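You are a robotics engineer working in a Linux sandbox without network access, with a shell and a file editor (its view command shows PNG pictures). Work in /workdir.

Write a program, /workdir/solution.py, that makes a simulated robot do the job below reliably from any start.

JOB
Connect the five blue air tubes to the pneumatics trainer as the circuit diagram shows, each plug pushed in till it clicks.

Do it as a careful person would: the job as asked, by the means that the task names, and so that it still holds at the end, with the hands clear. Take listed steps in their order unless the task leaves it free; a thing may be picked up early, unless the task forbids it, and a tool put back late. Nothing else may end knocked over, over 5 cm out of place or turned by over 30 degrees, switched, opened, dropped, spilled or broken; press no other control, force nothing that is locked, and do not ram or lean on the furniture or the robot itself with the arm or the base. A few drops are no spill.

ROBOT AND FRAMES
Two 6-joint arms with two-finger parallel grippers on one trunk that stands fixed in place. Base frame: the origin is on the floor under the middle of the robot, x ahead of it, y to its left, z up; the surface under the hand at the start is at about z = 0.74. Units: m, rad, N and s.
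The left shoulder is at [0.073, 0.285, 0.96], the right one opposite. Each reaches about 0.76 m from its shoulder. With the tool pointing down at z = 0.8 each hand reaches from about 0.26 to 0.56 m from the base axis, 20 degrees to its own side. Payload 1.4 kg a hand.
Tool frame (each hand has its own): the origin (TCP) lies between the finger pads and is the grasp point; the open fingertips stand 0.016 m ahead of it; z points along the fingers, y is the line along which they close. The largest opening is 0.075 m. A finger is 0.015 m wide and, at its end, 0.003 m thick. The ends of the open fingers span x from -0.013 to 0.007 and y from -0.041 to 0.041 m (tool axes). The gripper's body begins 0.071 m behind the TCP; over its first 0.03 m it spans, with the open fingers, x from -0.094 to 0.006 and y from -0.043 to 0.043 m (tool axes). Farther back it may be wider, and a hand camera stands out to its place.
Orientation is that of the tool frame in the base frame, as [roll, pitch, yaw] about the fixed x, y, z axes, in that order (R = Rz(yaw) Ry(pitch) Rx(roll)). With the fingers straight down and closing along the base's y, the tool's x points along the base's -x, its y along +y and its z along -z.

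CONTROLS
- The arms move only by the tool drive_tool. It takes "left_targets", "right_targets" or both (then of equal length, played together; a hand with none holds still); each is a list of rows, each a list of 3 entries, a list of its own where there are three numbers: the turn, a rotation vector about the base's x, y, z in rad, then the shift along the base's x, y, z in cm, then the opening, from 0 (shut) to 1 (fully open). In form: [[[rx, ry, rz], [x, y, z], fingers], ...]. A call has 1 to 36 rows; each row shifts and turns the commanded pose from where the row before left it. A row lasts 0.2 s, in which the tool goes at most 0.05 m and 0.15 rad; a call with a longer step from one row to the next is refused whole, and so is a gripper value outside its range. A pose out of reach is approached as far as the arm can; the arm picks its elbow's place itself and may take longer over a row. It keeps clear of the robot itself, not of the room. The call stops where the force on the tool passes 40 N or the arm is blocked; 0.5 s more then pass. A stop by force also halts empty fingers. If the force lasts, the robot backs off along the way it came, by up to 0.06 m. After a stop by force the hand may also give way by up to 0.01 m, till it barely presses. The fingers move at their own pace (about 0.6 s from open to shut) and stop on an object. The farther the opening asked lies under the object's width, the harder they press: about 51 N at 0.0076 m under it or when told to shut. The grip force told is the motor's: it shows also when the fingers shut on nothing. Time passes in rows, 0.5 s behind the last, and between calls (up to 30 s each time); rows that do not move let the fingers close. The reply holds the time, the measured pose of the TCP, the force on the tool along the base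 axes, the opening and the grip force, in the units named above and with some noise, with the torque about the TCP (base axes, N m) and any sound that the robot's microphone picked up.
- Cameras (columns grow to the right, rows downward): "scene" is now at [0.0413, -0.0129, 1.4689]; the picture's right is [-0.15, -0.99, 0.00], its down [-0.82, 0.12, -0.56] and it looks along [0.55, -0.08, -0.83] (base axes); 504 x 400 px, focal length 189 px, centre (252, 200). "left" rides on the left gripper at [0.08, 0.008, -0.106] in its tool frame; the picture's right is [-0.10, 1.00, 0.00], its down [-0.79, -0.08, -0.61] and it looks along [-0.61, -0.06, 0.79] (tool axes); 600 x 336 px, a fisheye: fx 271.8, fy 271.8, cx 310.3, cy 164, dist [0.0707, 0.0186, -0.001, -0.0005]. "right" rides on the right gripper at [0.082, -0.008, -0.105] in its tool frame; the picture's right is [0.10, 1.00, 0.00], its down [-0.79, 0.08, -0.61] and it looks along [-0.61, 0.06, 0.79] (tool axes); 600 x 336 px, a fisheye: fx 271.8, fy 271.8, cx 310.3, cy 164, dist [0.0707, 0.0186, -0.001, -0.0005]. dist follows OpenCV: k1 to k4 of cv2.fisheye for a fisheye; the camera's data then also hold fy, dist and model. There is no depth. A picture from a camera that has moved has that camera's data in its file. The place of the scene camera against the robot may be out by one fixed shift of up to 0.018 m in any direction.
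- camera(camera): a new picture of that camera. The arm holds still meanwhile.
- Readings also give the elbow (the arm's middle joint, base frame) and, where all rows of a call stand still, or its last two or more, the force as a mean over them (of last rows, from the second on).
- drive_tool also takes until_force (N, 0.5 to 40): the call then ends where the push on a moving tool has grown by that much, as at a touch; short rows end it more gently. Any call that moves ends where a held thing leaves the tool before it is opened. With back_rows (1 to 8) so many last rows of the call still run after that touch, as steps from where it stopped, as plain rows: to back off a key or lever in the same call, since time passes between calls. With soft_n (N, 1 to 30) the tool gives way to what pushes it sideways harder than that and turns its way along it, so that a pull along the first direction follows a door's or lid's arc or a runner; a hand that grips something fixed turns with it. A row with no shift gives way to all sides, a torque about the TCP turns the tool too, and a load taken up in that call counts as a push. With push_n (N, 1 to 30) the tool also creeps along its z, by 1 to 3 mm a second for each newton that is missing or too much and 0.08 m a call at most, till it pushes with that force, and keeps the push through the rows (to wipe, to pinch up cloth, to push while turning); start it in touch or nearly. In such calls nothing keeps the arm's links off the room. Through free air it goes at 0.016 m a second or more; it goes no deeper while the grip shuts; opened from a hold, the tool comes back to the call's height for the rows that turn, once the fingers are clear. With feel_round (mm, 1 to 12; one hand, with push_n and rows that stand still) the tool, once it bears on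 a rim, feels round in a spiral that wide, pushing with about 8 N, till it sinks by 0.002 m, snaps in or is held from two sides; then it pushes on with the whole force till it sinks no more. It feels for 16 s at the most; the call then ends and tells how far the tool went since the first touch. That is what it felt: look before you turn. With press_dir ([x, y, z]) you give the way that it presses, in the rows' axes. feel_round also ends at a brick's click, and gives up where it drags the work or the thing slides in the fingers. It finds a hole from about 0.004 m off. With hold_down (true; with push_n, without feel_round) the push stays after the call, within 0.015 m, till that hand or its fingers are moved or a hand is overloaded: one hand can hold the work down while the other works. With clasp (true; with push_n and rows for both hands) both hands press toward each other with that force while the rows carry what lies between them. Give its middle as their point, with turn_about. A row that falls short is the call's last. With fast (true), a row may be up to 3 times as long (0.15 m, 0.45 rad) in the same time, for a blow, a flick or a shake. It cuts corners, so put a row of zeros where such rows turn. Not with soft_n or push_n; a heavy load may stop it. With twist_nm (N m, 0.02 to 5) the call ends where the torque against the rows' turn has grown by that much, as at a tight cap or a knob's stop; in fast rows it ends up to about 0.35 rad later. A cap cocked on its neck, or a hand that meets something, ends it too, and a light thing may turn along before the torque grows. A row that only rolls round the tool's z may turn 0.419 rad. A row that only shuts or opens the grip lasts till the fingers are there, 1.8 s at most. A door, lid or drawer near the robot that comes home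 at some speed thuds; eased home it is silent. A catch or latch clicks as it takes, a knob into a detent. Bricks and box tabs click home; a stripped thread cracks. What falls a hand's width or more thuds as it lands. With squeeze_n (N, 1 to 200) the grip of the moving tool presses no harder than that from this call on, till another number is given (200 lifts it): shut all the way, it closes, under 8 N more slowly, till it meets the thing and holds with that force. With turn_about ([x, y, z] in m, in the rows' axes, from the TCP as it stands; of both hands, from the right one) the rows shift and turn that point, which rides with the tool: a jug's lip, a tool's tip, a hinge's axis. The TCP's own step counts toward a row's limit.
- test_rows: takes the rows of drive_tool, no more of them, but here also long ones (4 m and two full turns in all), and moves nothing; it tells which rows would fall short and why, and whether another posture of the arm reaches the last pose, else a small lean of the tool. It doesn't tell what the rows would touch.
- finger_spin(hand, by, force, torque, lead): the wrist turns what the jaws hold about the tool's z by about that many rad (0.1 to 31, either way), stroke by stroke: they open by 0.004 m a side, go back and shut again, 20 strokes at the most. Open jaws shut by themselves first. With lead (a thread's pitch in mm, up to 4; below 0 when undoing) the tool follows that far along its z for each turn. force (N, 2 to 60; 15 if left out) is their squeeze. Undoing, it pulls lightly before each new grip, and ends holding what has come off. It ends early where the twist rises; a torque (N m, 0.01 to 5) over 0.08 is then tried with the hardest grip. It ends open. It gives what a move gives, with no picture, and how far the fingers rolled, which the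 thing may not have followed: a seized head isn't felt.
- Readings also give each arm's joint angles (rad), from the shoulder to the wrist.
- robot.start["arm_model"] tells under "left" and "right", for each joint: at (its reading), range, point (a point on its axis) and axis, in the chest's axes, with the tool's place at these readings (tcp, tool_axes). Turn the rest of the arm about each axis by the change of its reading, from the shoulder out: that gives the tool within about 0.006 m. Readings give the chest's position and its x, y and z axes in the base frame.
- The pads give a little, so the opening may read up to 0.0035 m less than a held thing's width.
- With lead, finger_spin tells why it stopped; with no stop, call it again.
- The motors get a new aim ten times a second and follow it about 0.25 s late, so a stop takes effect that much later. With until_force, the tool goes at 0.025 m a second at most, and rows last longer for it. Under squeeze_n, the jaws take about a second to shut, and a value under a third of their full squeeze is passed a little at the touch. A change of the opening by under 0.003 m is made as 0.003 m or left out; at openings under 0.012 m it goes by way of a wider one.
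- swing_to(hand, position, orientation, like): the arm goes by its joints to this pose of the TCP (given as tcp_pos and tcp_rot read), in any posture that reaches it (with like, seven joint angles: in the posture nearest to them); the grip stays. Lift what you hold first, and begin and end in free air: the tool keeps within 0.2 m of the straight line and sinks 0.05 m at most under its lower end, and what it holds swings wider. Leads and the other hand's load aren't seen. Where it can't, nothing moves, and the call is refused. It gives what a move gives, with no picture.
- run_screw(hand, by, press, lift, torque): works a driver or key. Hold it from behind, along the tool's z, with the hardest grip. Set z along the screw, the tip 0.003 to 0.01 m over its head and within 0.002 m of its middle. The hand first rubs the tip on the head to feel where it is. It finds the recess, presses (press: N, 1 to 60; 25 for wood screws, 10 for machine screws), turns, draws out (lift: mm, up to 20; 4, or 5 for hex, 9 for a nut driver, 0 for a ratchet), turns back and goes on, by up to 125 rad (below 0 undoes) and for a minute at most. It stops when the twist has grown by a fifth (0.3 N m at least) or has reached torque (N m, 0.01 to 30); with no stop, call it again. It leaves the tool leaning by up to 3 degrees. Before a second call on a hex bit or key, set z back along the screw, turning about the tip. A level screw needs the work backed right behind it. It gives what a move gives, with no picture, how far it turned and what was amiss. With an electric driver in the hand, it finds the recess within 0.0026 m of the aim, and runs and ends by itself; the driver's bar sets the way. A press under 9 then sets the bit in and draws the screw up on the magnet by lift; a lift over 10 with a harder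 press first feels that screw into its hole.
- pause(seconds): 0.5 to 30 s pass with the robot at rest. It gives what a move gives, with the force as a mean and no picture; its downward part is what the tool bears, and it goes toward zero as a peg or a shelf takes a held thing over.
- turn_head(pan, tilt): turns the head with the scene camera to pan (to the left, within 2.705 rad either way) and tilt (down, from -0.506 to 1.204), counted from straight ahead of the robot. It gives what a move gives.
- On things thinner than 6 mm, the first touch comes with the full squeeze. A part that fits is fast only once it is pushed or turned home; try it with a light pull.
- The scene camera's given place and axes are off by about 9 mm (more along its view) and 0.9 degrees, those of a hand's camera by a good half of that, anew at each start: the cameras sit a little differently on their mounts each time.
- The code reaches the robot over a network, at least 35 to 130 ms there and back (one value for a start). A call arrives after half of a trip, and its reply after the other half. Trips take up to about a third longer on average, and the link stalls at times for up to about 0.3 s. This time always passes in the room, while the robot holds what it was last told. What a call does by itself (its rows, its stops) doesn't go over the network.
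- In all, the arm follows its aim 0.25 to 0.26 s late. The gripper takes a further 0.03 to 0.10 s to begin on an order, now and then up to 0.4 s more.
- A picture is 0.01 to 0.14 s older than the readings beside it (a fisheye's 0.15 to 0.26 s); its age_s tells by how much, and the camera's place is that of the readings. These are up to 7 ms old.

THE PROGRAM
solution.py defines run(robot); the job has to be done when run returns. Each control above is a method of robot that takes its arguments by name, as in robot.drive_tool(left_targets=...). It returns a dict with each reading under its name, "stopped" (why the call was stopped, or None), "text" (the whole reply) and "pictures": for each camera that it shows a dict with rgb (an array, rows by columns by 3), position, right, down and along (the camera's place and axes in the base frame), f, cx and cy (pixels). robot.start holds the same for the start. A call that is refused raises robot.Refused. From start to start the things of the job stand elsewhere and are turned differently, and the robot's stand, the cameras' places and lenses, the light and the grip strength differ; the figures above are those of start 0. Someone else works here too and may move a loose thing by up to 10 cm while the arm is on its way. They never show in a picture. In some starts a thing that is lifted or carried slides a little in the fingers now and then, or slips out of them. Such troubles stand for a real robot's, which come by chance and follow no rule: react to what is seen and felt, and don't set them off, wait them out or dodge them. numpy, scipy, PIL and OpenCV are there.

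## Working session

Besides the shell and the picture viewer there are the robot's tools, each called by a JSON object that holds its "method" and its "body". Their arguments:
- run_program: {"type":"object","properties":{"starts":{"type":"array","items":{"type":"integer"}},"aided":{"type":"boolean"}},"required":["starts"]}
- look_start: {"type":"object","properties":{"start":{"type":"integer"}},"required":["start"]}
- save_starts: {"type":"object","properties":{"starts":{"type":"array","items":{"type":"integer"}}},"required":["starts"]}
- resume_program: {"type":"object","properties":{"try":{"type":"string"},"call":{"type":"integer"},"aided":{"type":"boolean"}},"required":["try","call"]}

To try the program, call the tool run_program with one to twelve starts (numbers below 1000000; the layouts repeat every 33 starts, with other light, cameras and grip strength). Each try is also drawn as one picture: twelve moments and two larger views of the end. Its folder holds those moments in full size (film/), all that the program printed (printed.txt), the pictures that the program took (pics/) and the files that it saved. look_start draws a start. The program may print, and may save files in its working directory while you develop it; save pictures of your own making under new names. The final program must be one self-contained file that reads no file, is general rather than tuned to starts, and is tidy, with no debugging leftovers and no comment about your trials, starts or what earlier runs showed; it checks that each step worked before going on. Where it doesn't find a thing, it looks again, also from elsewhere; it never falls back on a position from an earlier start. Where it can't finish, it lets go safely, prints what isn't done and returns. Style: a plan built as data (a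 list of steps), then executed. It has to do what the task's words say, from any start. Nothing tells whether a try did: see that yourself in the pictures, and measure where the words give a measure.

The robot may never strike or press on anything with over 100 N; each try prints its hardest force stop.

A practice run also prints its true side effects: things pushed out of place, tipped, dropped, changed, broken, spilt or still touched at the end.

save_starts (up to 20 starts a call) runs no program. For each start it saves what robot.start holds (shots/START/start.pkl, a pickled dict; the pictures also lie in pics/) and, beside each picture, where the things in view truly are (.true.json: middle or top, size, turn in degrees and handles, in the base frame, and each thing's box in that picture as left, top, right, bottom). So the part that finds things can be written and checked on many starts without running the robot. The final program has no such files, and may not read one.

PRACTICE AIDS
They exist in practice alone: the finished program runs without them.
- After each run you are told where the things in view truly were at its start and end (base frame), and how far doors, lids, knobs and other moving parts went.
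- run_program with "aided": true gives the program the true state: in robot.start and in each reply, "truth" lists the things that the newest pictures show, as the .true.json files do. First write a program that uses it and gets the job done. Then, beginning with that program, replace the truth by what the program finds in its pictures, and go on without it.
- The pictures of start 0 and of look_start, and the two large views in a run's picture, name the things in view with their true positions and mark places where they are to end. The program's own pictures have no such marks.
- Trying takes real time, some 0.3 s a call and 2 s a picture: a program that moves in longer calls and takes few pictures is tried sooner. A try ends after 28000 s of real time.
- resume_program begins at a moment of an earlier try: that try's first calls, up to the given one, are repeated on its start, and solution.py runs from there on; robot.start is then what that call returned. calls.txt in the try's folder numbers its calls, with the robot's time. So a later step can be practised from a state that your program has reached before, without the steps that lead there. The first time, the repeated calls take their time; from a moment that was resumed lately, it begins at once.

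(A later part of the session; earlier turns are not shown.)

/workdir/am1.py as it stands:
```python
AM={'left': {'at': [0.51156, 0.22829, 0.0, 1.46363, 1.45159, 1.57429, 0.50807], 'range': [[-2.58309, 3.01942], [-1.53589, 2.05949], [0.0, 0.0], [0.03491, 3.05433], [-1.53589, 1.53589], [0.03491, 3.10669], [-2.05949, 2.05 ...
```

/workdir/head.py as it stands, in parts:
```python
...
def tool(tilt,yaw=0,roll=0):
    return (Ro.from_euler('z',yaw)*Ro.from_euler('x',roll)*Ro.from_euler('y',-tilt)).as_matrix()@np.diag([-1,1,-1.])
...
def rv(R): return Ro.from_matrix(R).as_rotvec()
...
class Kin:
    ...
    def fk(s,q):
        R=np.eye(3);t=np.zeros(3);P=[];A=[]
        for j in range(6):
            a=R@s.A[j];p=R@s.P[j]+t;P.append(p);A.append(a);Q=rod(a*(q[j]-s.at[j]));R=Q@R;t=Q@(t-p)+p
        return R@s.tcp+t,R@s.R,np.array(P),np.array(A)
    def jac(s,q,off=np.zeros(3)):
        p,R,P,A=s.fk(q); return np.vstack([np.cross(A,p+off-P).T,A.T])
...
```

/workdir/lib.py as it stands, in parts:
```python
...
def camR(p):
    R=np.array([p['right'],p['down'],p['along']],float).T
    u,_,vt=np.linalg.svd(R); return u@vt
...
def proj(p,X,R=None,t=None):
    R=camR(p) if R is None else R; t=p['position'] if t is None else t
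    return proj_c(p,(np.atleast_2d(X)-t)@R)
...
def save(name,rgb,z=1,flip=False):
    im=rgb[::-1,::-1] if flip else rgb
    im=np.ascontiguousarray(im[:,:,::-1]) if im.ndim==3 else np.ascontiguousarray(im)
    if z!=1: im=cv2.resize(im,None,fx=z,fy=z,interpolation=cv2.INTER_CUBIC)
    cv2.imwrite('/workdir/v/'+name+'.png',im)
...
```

{"method": "resume_program", "body": {"try": "009_start1", "call": 9, "aided": true}}

```text
start 1: the program ran to its end; ended at 53 s after 29 calls; force stops 0; side effects: air tube a is still touched; picture: runs/015_start1/film.png
truly, at the start (base frame, m): blue air tube middle [0.287, 0.289, 0.744]; tube plug middle [0.39, 0.338, 0.746], turned -87.0 degrees; tube plug middle [0.395, 0.254, 0.746], turned -87.0 degrees; blue air tube middle [0.278, 0.154, 0.744]; tube plug middle [0.377, 0.211, 0.746], turned -82.0 degrees; tube plug middle [0.389, 0.128, 0.746], turned -82.0 degrees; blue air tube middle [0.293, -0.016, 0.744]; tube plug middle [0.401, 0.023, 0.746], turned -92.0 degrees; tube plug middle [0.398, -0.061, 0.746], turned -92.0 degrees; blue air tube middle [0.245, -0.122, 0.743]; tube plug middle [0.358, -0.101, 0.746], turned -101.0 degrees; tube plug middle [0.342, -0.184, 0.746], turned -101.0 degrees; blue air tube middle [0.337, -0.275, 0.744]; tube plug middle [0.447, -0.244, 0.746], turned -96.0 degrees; tube plug middle [0.439, -0.327, 0.746], turned -96.0 degrees; circuit diagram middle [0.653, 0.039, 0.873], turned -88.0 degrees
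truly, at the end (base frame, m): blue air tube middle [0.362, 0.275, 0.759]; tube plug middle [0.479, 0.305, 0.786], turned -90.0 degrees; tube plug middle [0.451, 0.204, 0.746], turned -105.0 degrees; blue air tube middle [0.278, 0.154, 0.744]; tube plug middle [0.377, 0.211, 0.746], turned -82.0 degrees; tube plug middle [0.389, 0.128, 0.746], turned -82.0 degrees; blue air tube middle [0.293, -0.016, 0.744]; tube plug middle [0.401, 0.023, 0.746], turned -92.0 degrees; tube plug middle [0.398, -0.061, 0.746], turned -92.0 degrees; blue air tube middle [0.245, -0.122, 0.743]; tube plug middle [0.358, -0.101, 0.746], turned -101.0 degrees; tube plug middle [0.342, -0.184, 0.746], turned -101.0 degrees; blue air tube middle [0.337, -0.275, 0.744]; circuit diagram middle [0.653, 0.039, 0.873], turned -88.0 degrees
   [-0.3 -0.   1.8]   [ 0.1 -0.4 -0.2]
offset [-0.1  0.4  4.2]
20.5 pos [0.4591, 0.3056, 0.7987] [-3.138, 0.324, 3.098] err [-0.0367 -0.     -0.016 ] F [-6.8, 0.4, 0.5] []
at 5N [1.4 0.8 4.9]
22.6 pos [0.4426, 0.3051, 0.7979] [-3.133, 0.258, 3.091] err [-0.0457 -0.0005 -0.013 ] F [-2.1, 0.0, 0.8] ['stopped in row 8 (left hand): the arm was blocked; the commanded pose is now the measured one']
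after [-15.8   0.    1.9]
   [-2.7  0.5  2.6]   [-2.2 -0.4  2.2]   [-2.7 -0.5  2.3]   [-1.6  0.3  1.6]   [-1.3  0.3  1.2]   [-2.1 -0.1  1.4]   [-0.7 -0.5 -2.6]   [-2.  -0.4  1.4]   [-1.2  0.  -1.5]   [-2.1  0.4  0.6]
offset [ 2.1 -0.4  2.4]
50.9 pos [0.4638, 0.3046, 0.7949] [3.142, 0.354, 3.098] err [-0.0341 -0.0001 -0.018 ] F [-13.5, -0.1, 4.3] []
at 5N [ 6.3 -0.2  2.1]
52.8 pos [0.4665, 0.305, 0.7939] [3.138, 0.358, 3.089] err [-0.0239  0.0004 -0.0152] F [-1.5, -1.1, -1.7] ['heard: snap', 'stopped in row 7 (left hand): the arm was blocked; the commanded pose is now the measured one']
after [9.  0.  1.2]
[0.479, 0.305, 0.786] 88
```

```bash
cd /workdir; (cat head.py am1.py; echo "OFFS=[(-4,0),(-3,0),(-2.2,0),(-1.5,0),(-0.8,0),(0,0)]"; cat body.py) > solution.py
```

```text
(no output)
```

{"method": "resume_program", "body": {"try": "009_start1", "call": 9, "aided": true}}

```text
start 1: the program ran to its end; ended at 69 s after 41 calls; force stops 1, the hardest at 40 N; side effects: air tube a is still touched; picture: runs/016_start1/film.png
truly, at the start (base frame, m): blue air tube middle [0.287, 0.289, 0.744]; tube plug middle [0.39, 0.338, 0.746], turned -87.0 degrees; tube plug middle [0.395, 0.254, 0.746], turned -87.0 degrees; blue air tube middle [0.278, 0.154, 0.744]; tube plug middle [0.377, 0.211, 0.746], turned -82.0 degrees; tube plug middle [0.389, 0.128, 0.746], turned -82.0 degrees; blue air tube middle [0.293, -0.016, 0.744]; tube plug middle [0.401, 0.023, 0.746], turned -92.0 degrees; tube plug middle [0.398, -0.061, 0.746], turned -92.0 degrees; blue air tube middle [0.245, -0.122, 0.743]; tube plug middle [0.358, -0.101, 0.746], turned -101.0 degrees; tube plug middle [0.342, -0.184, 0.746], turned -101.0 degrees; blue air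 tube middle [0.337, -0.275, 0.744]; tube plug middle [0.447, -0.244, 0.746], turned -96.0 degrees; tube plug middle [0.439, -0.327, 0.746], turned -96.0 degrees; circuit diagram middle [0.653, 0.039, 0.873], turned -88.0 degrees
truly, at the end (base frame, m): blue air tube middle [0.363, 0.274, 0.757]; tube plug middle [0.479, 0.305, 0.785], turned -89.0 degrees; tube plug middle [0.454, 0.207, 0.746], turned -102.0 degrees; blue air tube middle [0.278, 0.154, 0.744]; tube plug middle [0.377, 0.211, 0.746], turned -82.0 degrees; tube plug middle [0.389, 0.128, 0.746], turned -82.0 degrees; blue air tube middle [0.293, -0.016, 0.744]; tube plug middle [0.401, 0.023, 0.746], turned -92.0 degrees; tube plug middle [0.398, -0.061, 0.746], turned -92.0 degrees; blue air tube middle [0.245, -0.122, 0.743]; tube plug middle [0.358, -0.101, 0.746], turned -101.0 degrees; tube plug middle [0.342, -0.184, 0.746], turned -101.0 degrees; blue air tube middle [0.337, -0.275, 0.744]; circuit diagram middle [0.653, 0.039, 0.873], turned -88.0 degrees
   [0.1 0.2 2.1]   [ 0.1 -0.6 -0.5]   [0.2 0.2 0.3]
offset [-0.2 -4.2 -0.3]
23.2 pos [0.4593, 0.302, 0.7949] [-3.137, 0.324, 3.1] err [-0.0367  0.0011 -0.0154] F [-0.8, -0.3, 0.4] []
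at 5N [ 1.5 -2.8  1.1]
25.4 pos [0.4419, 0.3021, 0.7924] [-3.14, 0.253, 3.093] err [-0.0465  0.0013 -0.0141] F [-3.2, -0.1, -0.2] ['stopped in row 9 (left hand): the arm was blocked; the commanded pose is now the measured one']
after [-16.5  -2.8  -3.7]
   [-0.8  0.4  2. ]   [-0.7 -0.5  3. ]   [-0.9  1.3 -0.4]   [-0.7  0.1  0. ]
offset [ 0.7 -3.1 -0. ]
37.2 pos [0.4599, 0.3011, 0.7928] [-3.141, 0.335, 3.098] err [-0.0368 -0.0006 -0.0177] F [-8.3, 0.6, 3.7] []
at 5N [ 2.2 -3.7 -0.6]
39.0 pos [0.4423, 0.302, 0.7898] [3.136, 0.258, 3.091] err [-0.0469  0.0003 -0.0169] F [-1.1, 0.1, 0.7] ['stopped in row 7 (left hand): the arm was blocked; the commanded pose is now the measured one']
after [-16.1  -2.8  -6.1]
   [-1.   0.4  1.3]   [-2.5 -2.3 -0.1]   [-2.4 -1.5  0.1]   [-2.9 -1.1  0. ]   [-2.6 -1.1  0.1]   [-2.7 -1.1  0.3]   [-2.3 -1.2  0. ]   [-2.8 -1.   0.4]   [-2.4 -0.8  0.1]   [-2.2 -0.6  0. ]
offset [ 2.2 -1.6 -0. ]
67.4 pos [0.4635, 0.304, 0.7928] [3.122, 0.354, 3.098] err [-0.0346  0.0011 -0.0177] F [-11.8, -0.4, 3.4] []
at 5N [ 6.  -0.4  0. ]
69.2 pos [0.4663, 0.3051, 0.7924] [3.117, 0.352, 3.093] err [-0.0243  0.0022 -0.0143] F [-0.8, 0.2, -2.1] ['heard: snap', 'stopped in row 7 (left hand): the force on the tool passed its limit at 40 N (the readings are from after the stop); the commanded pose is now the measured one']
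after [ 8.8  0.6 -0.4]
[0.479, 0.305, 0.785] 92
```

```bash
cd /workdir
cat > t4.py <<'E'
exec(open('head.py').read()); exec(open('am1.py').read())
kin=Kin(AM['left'])
def ik(p,R):
    q=np.array([-np.arctan2(p[1]-0.3,p[0]-0.06),0.5,1.6,0.6,1.57,0]); q[5]=q[0]
    for _ in range(40):
        a,b,_,_=kin.fk(q); J=kin.jac(q); e=np.r_[p-a,rv(R@b.T)]; d=np.linalg.solve(J.T@J+1e-4*np.eye(6),J.T@e); q=q+d*min(1,0.3/abs(d).max())
    return q,np.linalg.norm(e)
for tilt in (0.3,0.45,0.6,0.7):
  for x,z in ((0.47,0.793),(0.54,0.793),(0.52,0.755),(0.30,0.755)):
    s=''
    for y in np.arange(0.45,-0.26,-0.05):
        q,e=ik(np.array([x,y,z]),tool(tilt)); s+=f' {y:.2f}:'+('----' if e>1e-3 else f'{q[2]:.2f}')
    print(tilt,x,z,s[:10],s[50:])
print(ik(np.array([0.54,0,0.793]),tool(0.6)),ik(np.array([0.30,0.3,0.755]),tool(0.6)),ik(np.array([0.28,0.3,0.755]),tool(0.3)))
E
python3 t4.py
```

```text
0.3 0.47 0.793  0.45:1.63  0.20:1.72 0.15:1.63 0.10:1.50 0.05:1.33 0.00:1.09 -0.05:0.70 -0.10:---- -0.15:---- -0.20:---- -0.25:----
0.3 0.54 0.793  0.45:1.17  0.20:1.28 0.15:1.17 0.10:1.00 0.05:0.72 0.00:---- -0.05:---- -0.10:---- -0.15:---- -0.20:---- -0.25:----
0.3 0.52 0.755  0.45:1.36  0.20:1.45 0.15:1.36 0.10:1.21 0.05:1.00 0.00:0.63 -0.05:---- -0.10:---- -0.15:---- -0.20:---- -0.25:----
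0.3 0.3 0.755  0.45:2.41  0.20:2.52 0.15:2.41 0.10:2.27 0.05:2.10 0.00:1.90 -0.05:1.67 -0.10:1.39 -0.15:1.01 -0.20:---- -0.25:----
0.45 0.47 0.793  0.45:1.83  0.20:1.91 0.15:1.83 0.10:1.70 0.05:1.54 0.00:1.33 -0.05:1.04 -0.10:0.50 -0.15:---- -0.20:---- -0.25:----
0.45 0.54 0.793  0.45:1.44  0.20:1.53 0.15:1.44 0.10:1.30 0.05:1.10 0.00:0.80 -0.05:---- -0.10:---- -0.15:---- -0.20:---- -0.25:----
0.45 0.52 0.755  0.45:1.59  0.20:1.68 0.15:1.59 0.10:1.46 0.05:1.28 0.00:1.03 -0.05:0.61 -0.10:---- -0.15:---- -0.20:---- -0.25:----
0.45 0.3 0.755  0.45:2.54  0.20:2.66 0.15:2.54 0.10:2.39 0.05:2.21 0.00:2.01 -0.05:1.78 -0.10:1.51 -0.15:1.16 -0.20:0.57 -0.25:----
0.6 0.47 0.793  0.45:2.00  0.20:2.09 0.15:2.00 0.10:1.88 0.05:1.72 0.00:1.53 -0.05:1.28 -0.10:0.92 -0.15:---- -0.20:---- -0.25:----
0.6 0.54 0.793  0.45:1.66  0.20:1.74 0.15:1.66 0.10:1.53 0.05:1.36 0.00:1.13 -0.05:0.78 -0.10:---- -0.15:---- -0.20:---- -0.25:----
0.6 0.52 0.755  0.45:1.78  0.20:1.87 0.15:1.78 0.10:1.66 0.05:1.50 0.00:1.29 -0.05:0.99 -0.10:0.33 -0.15:---- -0.20:---- -0.25:----
0.6 0.3 0.755  0.45:2.66  0.20:2.79 0.15:2.66 0.10:2.50 0.05:2.31 0.00:2.11 -0.05:1.87 -0.10:1.61 -0.15:1.28 -0.20:0.80 -0.25:----
0.7 0.47 0.793  0.45:2.11  0.20:2.20 0.15:2.11 0.10:1.99 0.05:1.83 0.00:1.64 -0.05:1.40 -0.10:1.09 -0.15:0.51 -0.20:---- -0.25:----
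0.7 0.54 0.793  0.45:1.78  0.20:1.87 0.15:1.78 0.10:1.66 0.05:1.50 0.00:1.29 -0.05:1.00 -0.10:0.38 -0.15:---- -0.20:---- -0.25:----
0.7 0.52 0.755  0.45:1.90  0.20:1.98 0.15:1.90 0.10:1.78 0.05:1.62 0.00:1.42 -0.05:1.16 -0.10:0.76 -0.15:---- -0.20:---- -0.25:----
0.7 0.3 0.755  0.45:2.73  0.20:2.87 0.15:2.73 0.10:2.56 0.05:2.37 0.00:2.16 -0.05:1.93 -0.10:1.66 -0.15:1.34 -0.20:0.90 -0.25:----
(array([0.61767544, 1.00770822, 1.13058269, 0.49436856, 1.90398801,
       0.53011778]), np.float64(3.592680900764191e-16)) (array([ 2.98460091e-04,  1.80376833e-01,  2.90666582e+00, -5.45621239e-01,
        1.57099555e+00,  6.01442302e-05]), np.float64(4.217880410378183e-16)) (array([ 2.61767887e-04,  1.91535203e-01,  2.69099250e+00, -4.11062999e-02,
        1.57091572e+00,  5.84146336e-05]), np.float64(6.237667417007317e-16))
```

```bash
cd /workdir
cat > t5.py <<'E'
from lib import *
run='runs/007_start28'
L=pickle.load(open(run+'/log.pkl','rb'))[1:]
g,X,O,M=pickle.load(open(run+'/ba.pkl','rb'))
def pose(i): return Ro.from_rotvec(X[i,:3]).as_matrix()@camR(L[i]['pic']),L[i]['pic']['position']+X[i,3:]
def rect(i,o,a,b,na,nb):
    G=o+np.arange(na)[None,:,None]*a+np.arange(nb)[:,None,None]*b
    uv=proj(L[i]['pic'],G.reshape(-1,3),*pose(i)).reshape(nb,na,2).astype(np.float32)
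    return cv2.remap(L[i]['pic']['rgb'],uv[...,0],uv[...,1],cv2.INTER_CUBIC)
nd=[((o[:,0]//10)==1).sum() for o in O]; ids=[i for i in np.argsort(nd)[::-1][:12]]
dy=(M[19]-M[10]); dy/=np.linalg.norm(dy)
for lean in range(10,36,2):
    dn=np.array([-np.sin(np.radians(lean)),0,-np.cos(np.radians(lean))])
    ims=np.array([rect(i,M[10]-0.04*dy-0.11*dn,dy*.001,dn*.001,440,270) for i in ids]).astype(float)
    bl=np.clip((ims[...,2]-ims[...,0])/(ims.sum(3)+30)+0.05,0,1)[:,125:]
    print(lean,round((bl.mean(0)**2).sum(),1),end='; ')
    if lean==20: med=np.percentile(ims,65,axis=0).astype(np.uint8)
fr=np.median([rect(i,M[0]+[0.010,0.07,0.10],np.array([0,-.0005,0]),np.array([0,0,-.0005]),1500,320) for i in range(48) if ((O[i][:,0]//10)==0).sum()>=7],axis=0).astype(np.uint8)
med=cv2.resize(med,None,fx=2,fy=2,interpolation=cv2.INTER_CUBIC)
top=rect(13,np.array([0.52,0.25,0.744]),np.array([0,-.00025,0]),np.array([-.00025,0,0]),620,540)
save('a',np.vstack([fr,np.hstack([med,top])]))
E
python3 t5.py
```

```text
10 57.4; 12 60.2; 14 63.5; 16 67.5; 18 72.3; 20 77.9; 22 84.8; 24 93.1; 26 102.6; 28 112.2; 30 118.3; 32 116.3; 34 108.0; 
```

View /workdir/v/a.png

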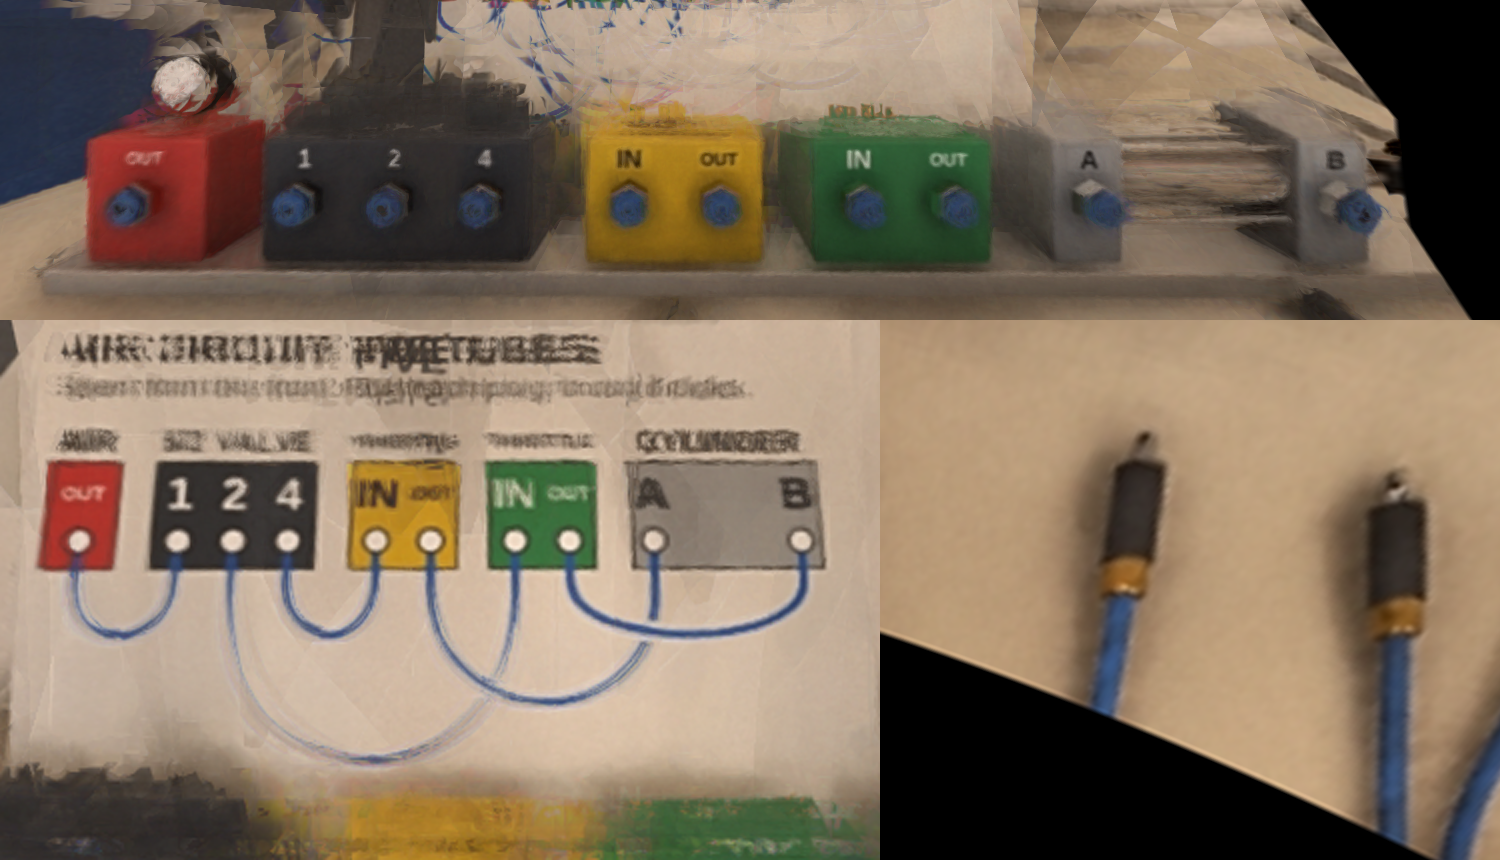

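```bash
cd /workdir; ls; cat lib.py; cat head.py
```

```text
am1.py
ba.py
ba2.py
ba3.py
body.py
body_push.py
head.py
lib.py
pics
runs
shots
solution.py
start0
stats.py
t1.py
t2.py
t3.py
t4.py
t5.py
v
import numpy as np, cv2, pickle, json, glob
from scipy.spatial.transform import Rotation as Ro
from scipy.optimize import least_squares
def camR(p):
    R=np.array([p['right'],p['down'],p['along']],float).T
    u,_,vt=np.linalg.svd(R); return u@vt
def proj_c(p,X):
    X=np.atleast_2d(X)
    if p.get('model')=='fisheye':
        r=np.hypot(X[:,0],X[:,1])+1e-12; t=np.arctan2(r,X[:,2]); k=p['dist']
        td=t*(1+k[0]*t**2+k[1]*t**4+k[2]*t**6+k[3]*t**8)
        return np.c_[p['cx']+p['f']*td*X[:,0]/r,p['cy']+p['fy']*td*X[:,1]/r]
    return np.c_[p['cx']+p['f']*X[:,0]/X[:,2],p['cy']+p['f']*X[:,1]/X[:,2]]
def proj(p,X,R=None,t=None):
    R=camR(p) if R is None else R; t=p['position'] if t is None else t
    return proj_c(p,(np.atleast_2d(X)-t)@R)
def ray_c(p,uv):
    uv=np.atleast_2d(uv).astype(float)
    x=(uv[:,0]-p['cx'])/p['f']; y=(uv[:,1]-p['cy'])/p.get('fy',p['f'])
    if p.get('model')=='fisheye':
        td=np.hypot(x,y)+1e-12; t=td.copy(); k=p['dist']
        for _ in range(20): t=td/(1+k[0]*t**2+k[1]*t**4+k[2]*t**6+k[3]*t**8)
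        return np.c_[np.sin(t)*x/td,np.sin(t)*y/td,np.cos(t)]
    d=np.c_[x,y,np.ones_like(x)]; return d/np.linalg.norm(d,axis=1)[:,None]
def loadpic(path):
    p=json.load(open(path[:-4]+'.json')); p={k:(np.array(v) if isinstance(v,list) else v) for k,v in p.items()}
    p['rgb']=cv2.imread(path)[:,:,::-1].copy(); return p
def save(name,rgb,z=1,flip=False):
    im=rgb[::-1,::-1] if flip else rgb
    im=np.ascontiguousarray(im[:,:,::-1]) if im.ndim==3 else np.ascontiguousarray(im)
    if z!=1: im=cv2.resize(im,None,fx=z,fy=z,interpolation=cv2.INTER_CUBIC)
    cv2.imwrite('/workdir/v/'+name+'.png',im)
def grid(ims,n):
    ims=list(ims)
    while len(ims)%n: ims.append(np.zeros_like(ims[0]))
    return np.vstack([np.hstack(ims[i:i+n]) for i in range(0,len(ims),n)])
import numpy as np, pickle
from scipy.spatial.transform import Rotation as Ro
def R_of(rpy): return Ro.from_euler('xyz',rpy).as_matrix()
def tool(tilt,yaw=0,roll=0):
    return (Ro.from_euler('z',yaw)*Ro.from_euler('x',roll)*Ro.from_euler('y',-tilt)).as_matrix()@np.diag([-1,1,-1.])
class B:
    def __init__(s,robot):
        s.robot=robot; s.r=robot.start; s.log=[]; s.moves=[]
        s.cmd={h:[np.array(robot.start[h+'_tcp_pos']),R_of(robot.start[h+'_tcp_rot']),1.0 if robot.start[h+'_opening']>0.07 else 0.0] for h in('left','right')}
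    def go(s,opts={},step=0.03,still=0,quiet=False,**t):
        n=1;d={};cmd=s.cmd
        for h,a in t.items():
            p,R=a[:2]
            if p is None: p=cmd[h][0]
            if R is None: R=cmd[h][1]
            if len(a)>2: cmd[h][2]=a[2]
            dp=np.array(p)-cmd[h][0]; dr=Ro.from_matrix(R@cmd[h][1].T).as_rotvec()
            d[h]=(dp,dr); n=max(n,int(np.ceil(max(np.linalg.norm(dp)/step,np.linalg.norm(dr)/0.1))))
            cmd[h][0]=np.array(p,float);cmd[h][1]=R
        r=s.robot.drive_tool(**{h+'_targets':[[list(dr/n),list(dp/n*100),cmd[h][2]]]*n+[[[0,0,0],[0,0,0],cmd[h][2]]]*still for h,(dp,dr) in d.items()},**opts)
        s.r=r
        for h in t:
            s.moves.append((h,cmd[h][0].copy(),cmd[h][1].copy(),{k:v for k,v in r.items() if k not in('pictures','truth')}))
            if not quiet or r['stopped']: print(r['clock'],h,'pos',r[h+'_tcp_pos'],'err',np.round(np.array(r[h+'_tcp_pos'])-cmd[h][0],4),np.round(Ro.from_matrix(R_of(r[h+'_tcp_rot'])@cmd[h][1].T).as_rotvec(),3),'F',r[h+'_ft_force'],'op',r[h+'_opening'],r[h+'_grip_force'],r['stopped'],[l for l in r['text'].split('\n') if not l.startswith(('left','right','clock','chest','head'))])
            if r['stopped']: cmd[h][0]=np.array(r[h+'_tcp_pos']);cmd[h][1]=R_of(r[h+'_tcp_rot'])
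        return r
    def cam(s,c):
        r=s.robot.camera(camera=c); s.log.append(dict(cam=c,pic=r['pictures'][c],truth=r.get('truth'),read={k:v for k,v in s.r.items() if k not in('pictures','truth','text')})); return r
    def dump(s): pickle.dump(s.moves,open('moves.pkl','wb')); pickle.dump(s.log,open('log.pkl','wb'))
def rod(v):
    t=np.linalg.norm(v)
    if t<1e-12: return np.eye(3)
    k=v/t; K=np.array([[0,-k[2],k[1]],[k[2],0,-k[0]],[-k[1],k[0],0]])
    return np.eye(3)+np.sin(t)*K+(1-np.cos(t))*K@K
def rv(R): return Ro.from_matrix(R).as_rotvec()
JN=[0,1,3,4,5,6]
class Kin:
    def __init__(s,m):
        s.at=np.array(m['at'])[JN]; s.P=np.array(m['point'])[JN]+[0,0,0.96]; a=np.array(m['axis'])[JN]; s.A=a/np.linalg.norm(a,axis=1)[:,None]
        s.tcp=np.array(m['tcp'])+[0,0,0.96]; u,_,v=np.linalg.svd(np.array(m['tool_axes']).T); s.R=u@v
    def fk(s,q):
        R=np.eye(3);t=np.zeros(3);P=[];A=[]
        for j in range(6):
            a=R@s.A[j];p=R@s.P[j]+t;P.append(p);A.append(a);Q=rod(a*(q[j]-s.at[j]));R=Q@R;t=Q@(t-p)+p
        return R@s.tcp+t,R@s.R,np.array(P),np.array(A)
    def jac(s,q,off=np.zeros(3)):
        p,R,P,A=s.fk(q); return np.vstack([np.cross(A,p+off-P).T,A.T])
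    def ik(s,p,R,q):
        q=np.array(q,float)
        for _ in range(8):
            a,b,_,_=s.fk(q); q=q+np.linalg.solve(s.jac(q),np.r_[p-a,rv(R@b.T)])
        return q
def play(b,h,poses,**opts):
    rows=[];c=b.cmd[h]
    for p,R in poses:
        rows.append([list(rv(R@c[1].T)),list((p-c[0])*100),c[2]]); c[0]=p.copy();c[1]=R
    r=b.robot.drive_tool(**{h+'_targets':rows},**opts); b.r=r
    b.moves.append((h,c[0].copy(),c[1].copy(),{k:v for k,v in r.items() if k not in('pictures','truth')}))
    print(r['clock'],'pos',r[h+'_tcp_pos'],r[h+'_tcp_rot'],'err',np.round(np.array(r[h+'_tcp_pos'])-c[0],4),'F',r[h+'_ft_force'],[l for l in r['text'].split('\n') if not l.startswith(('left','right','clock','chest','head','stops'))])
    if r['stopped']: c[0]=np.array(r[h+'_tcp_pos']);c[1]=R_of(r[h+'_tcp_rot'])
    return r
```

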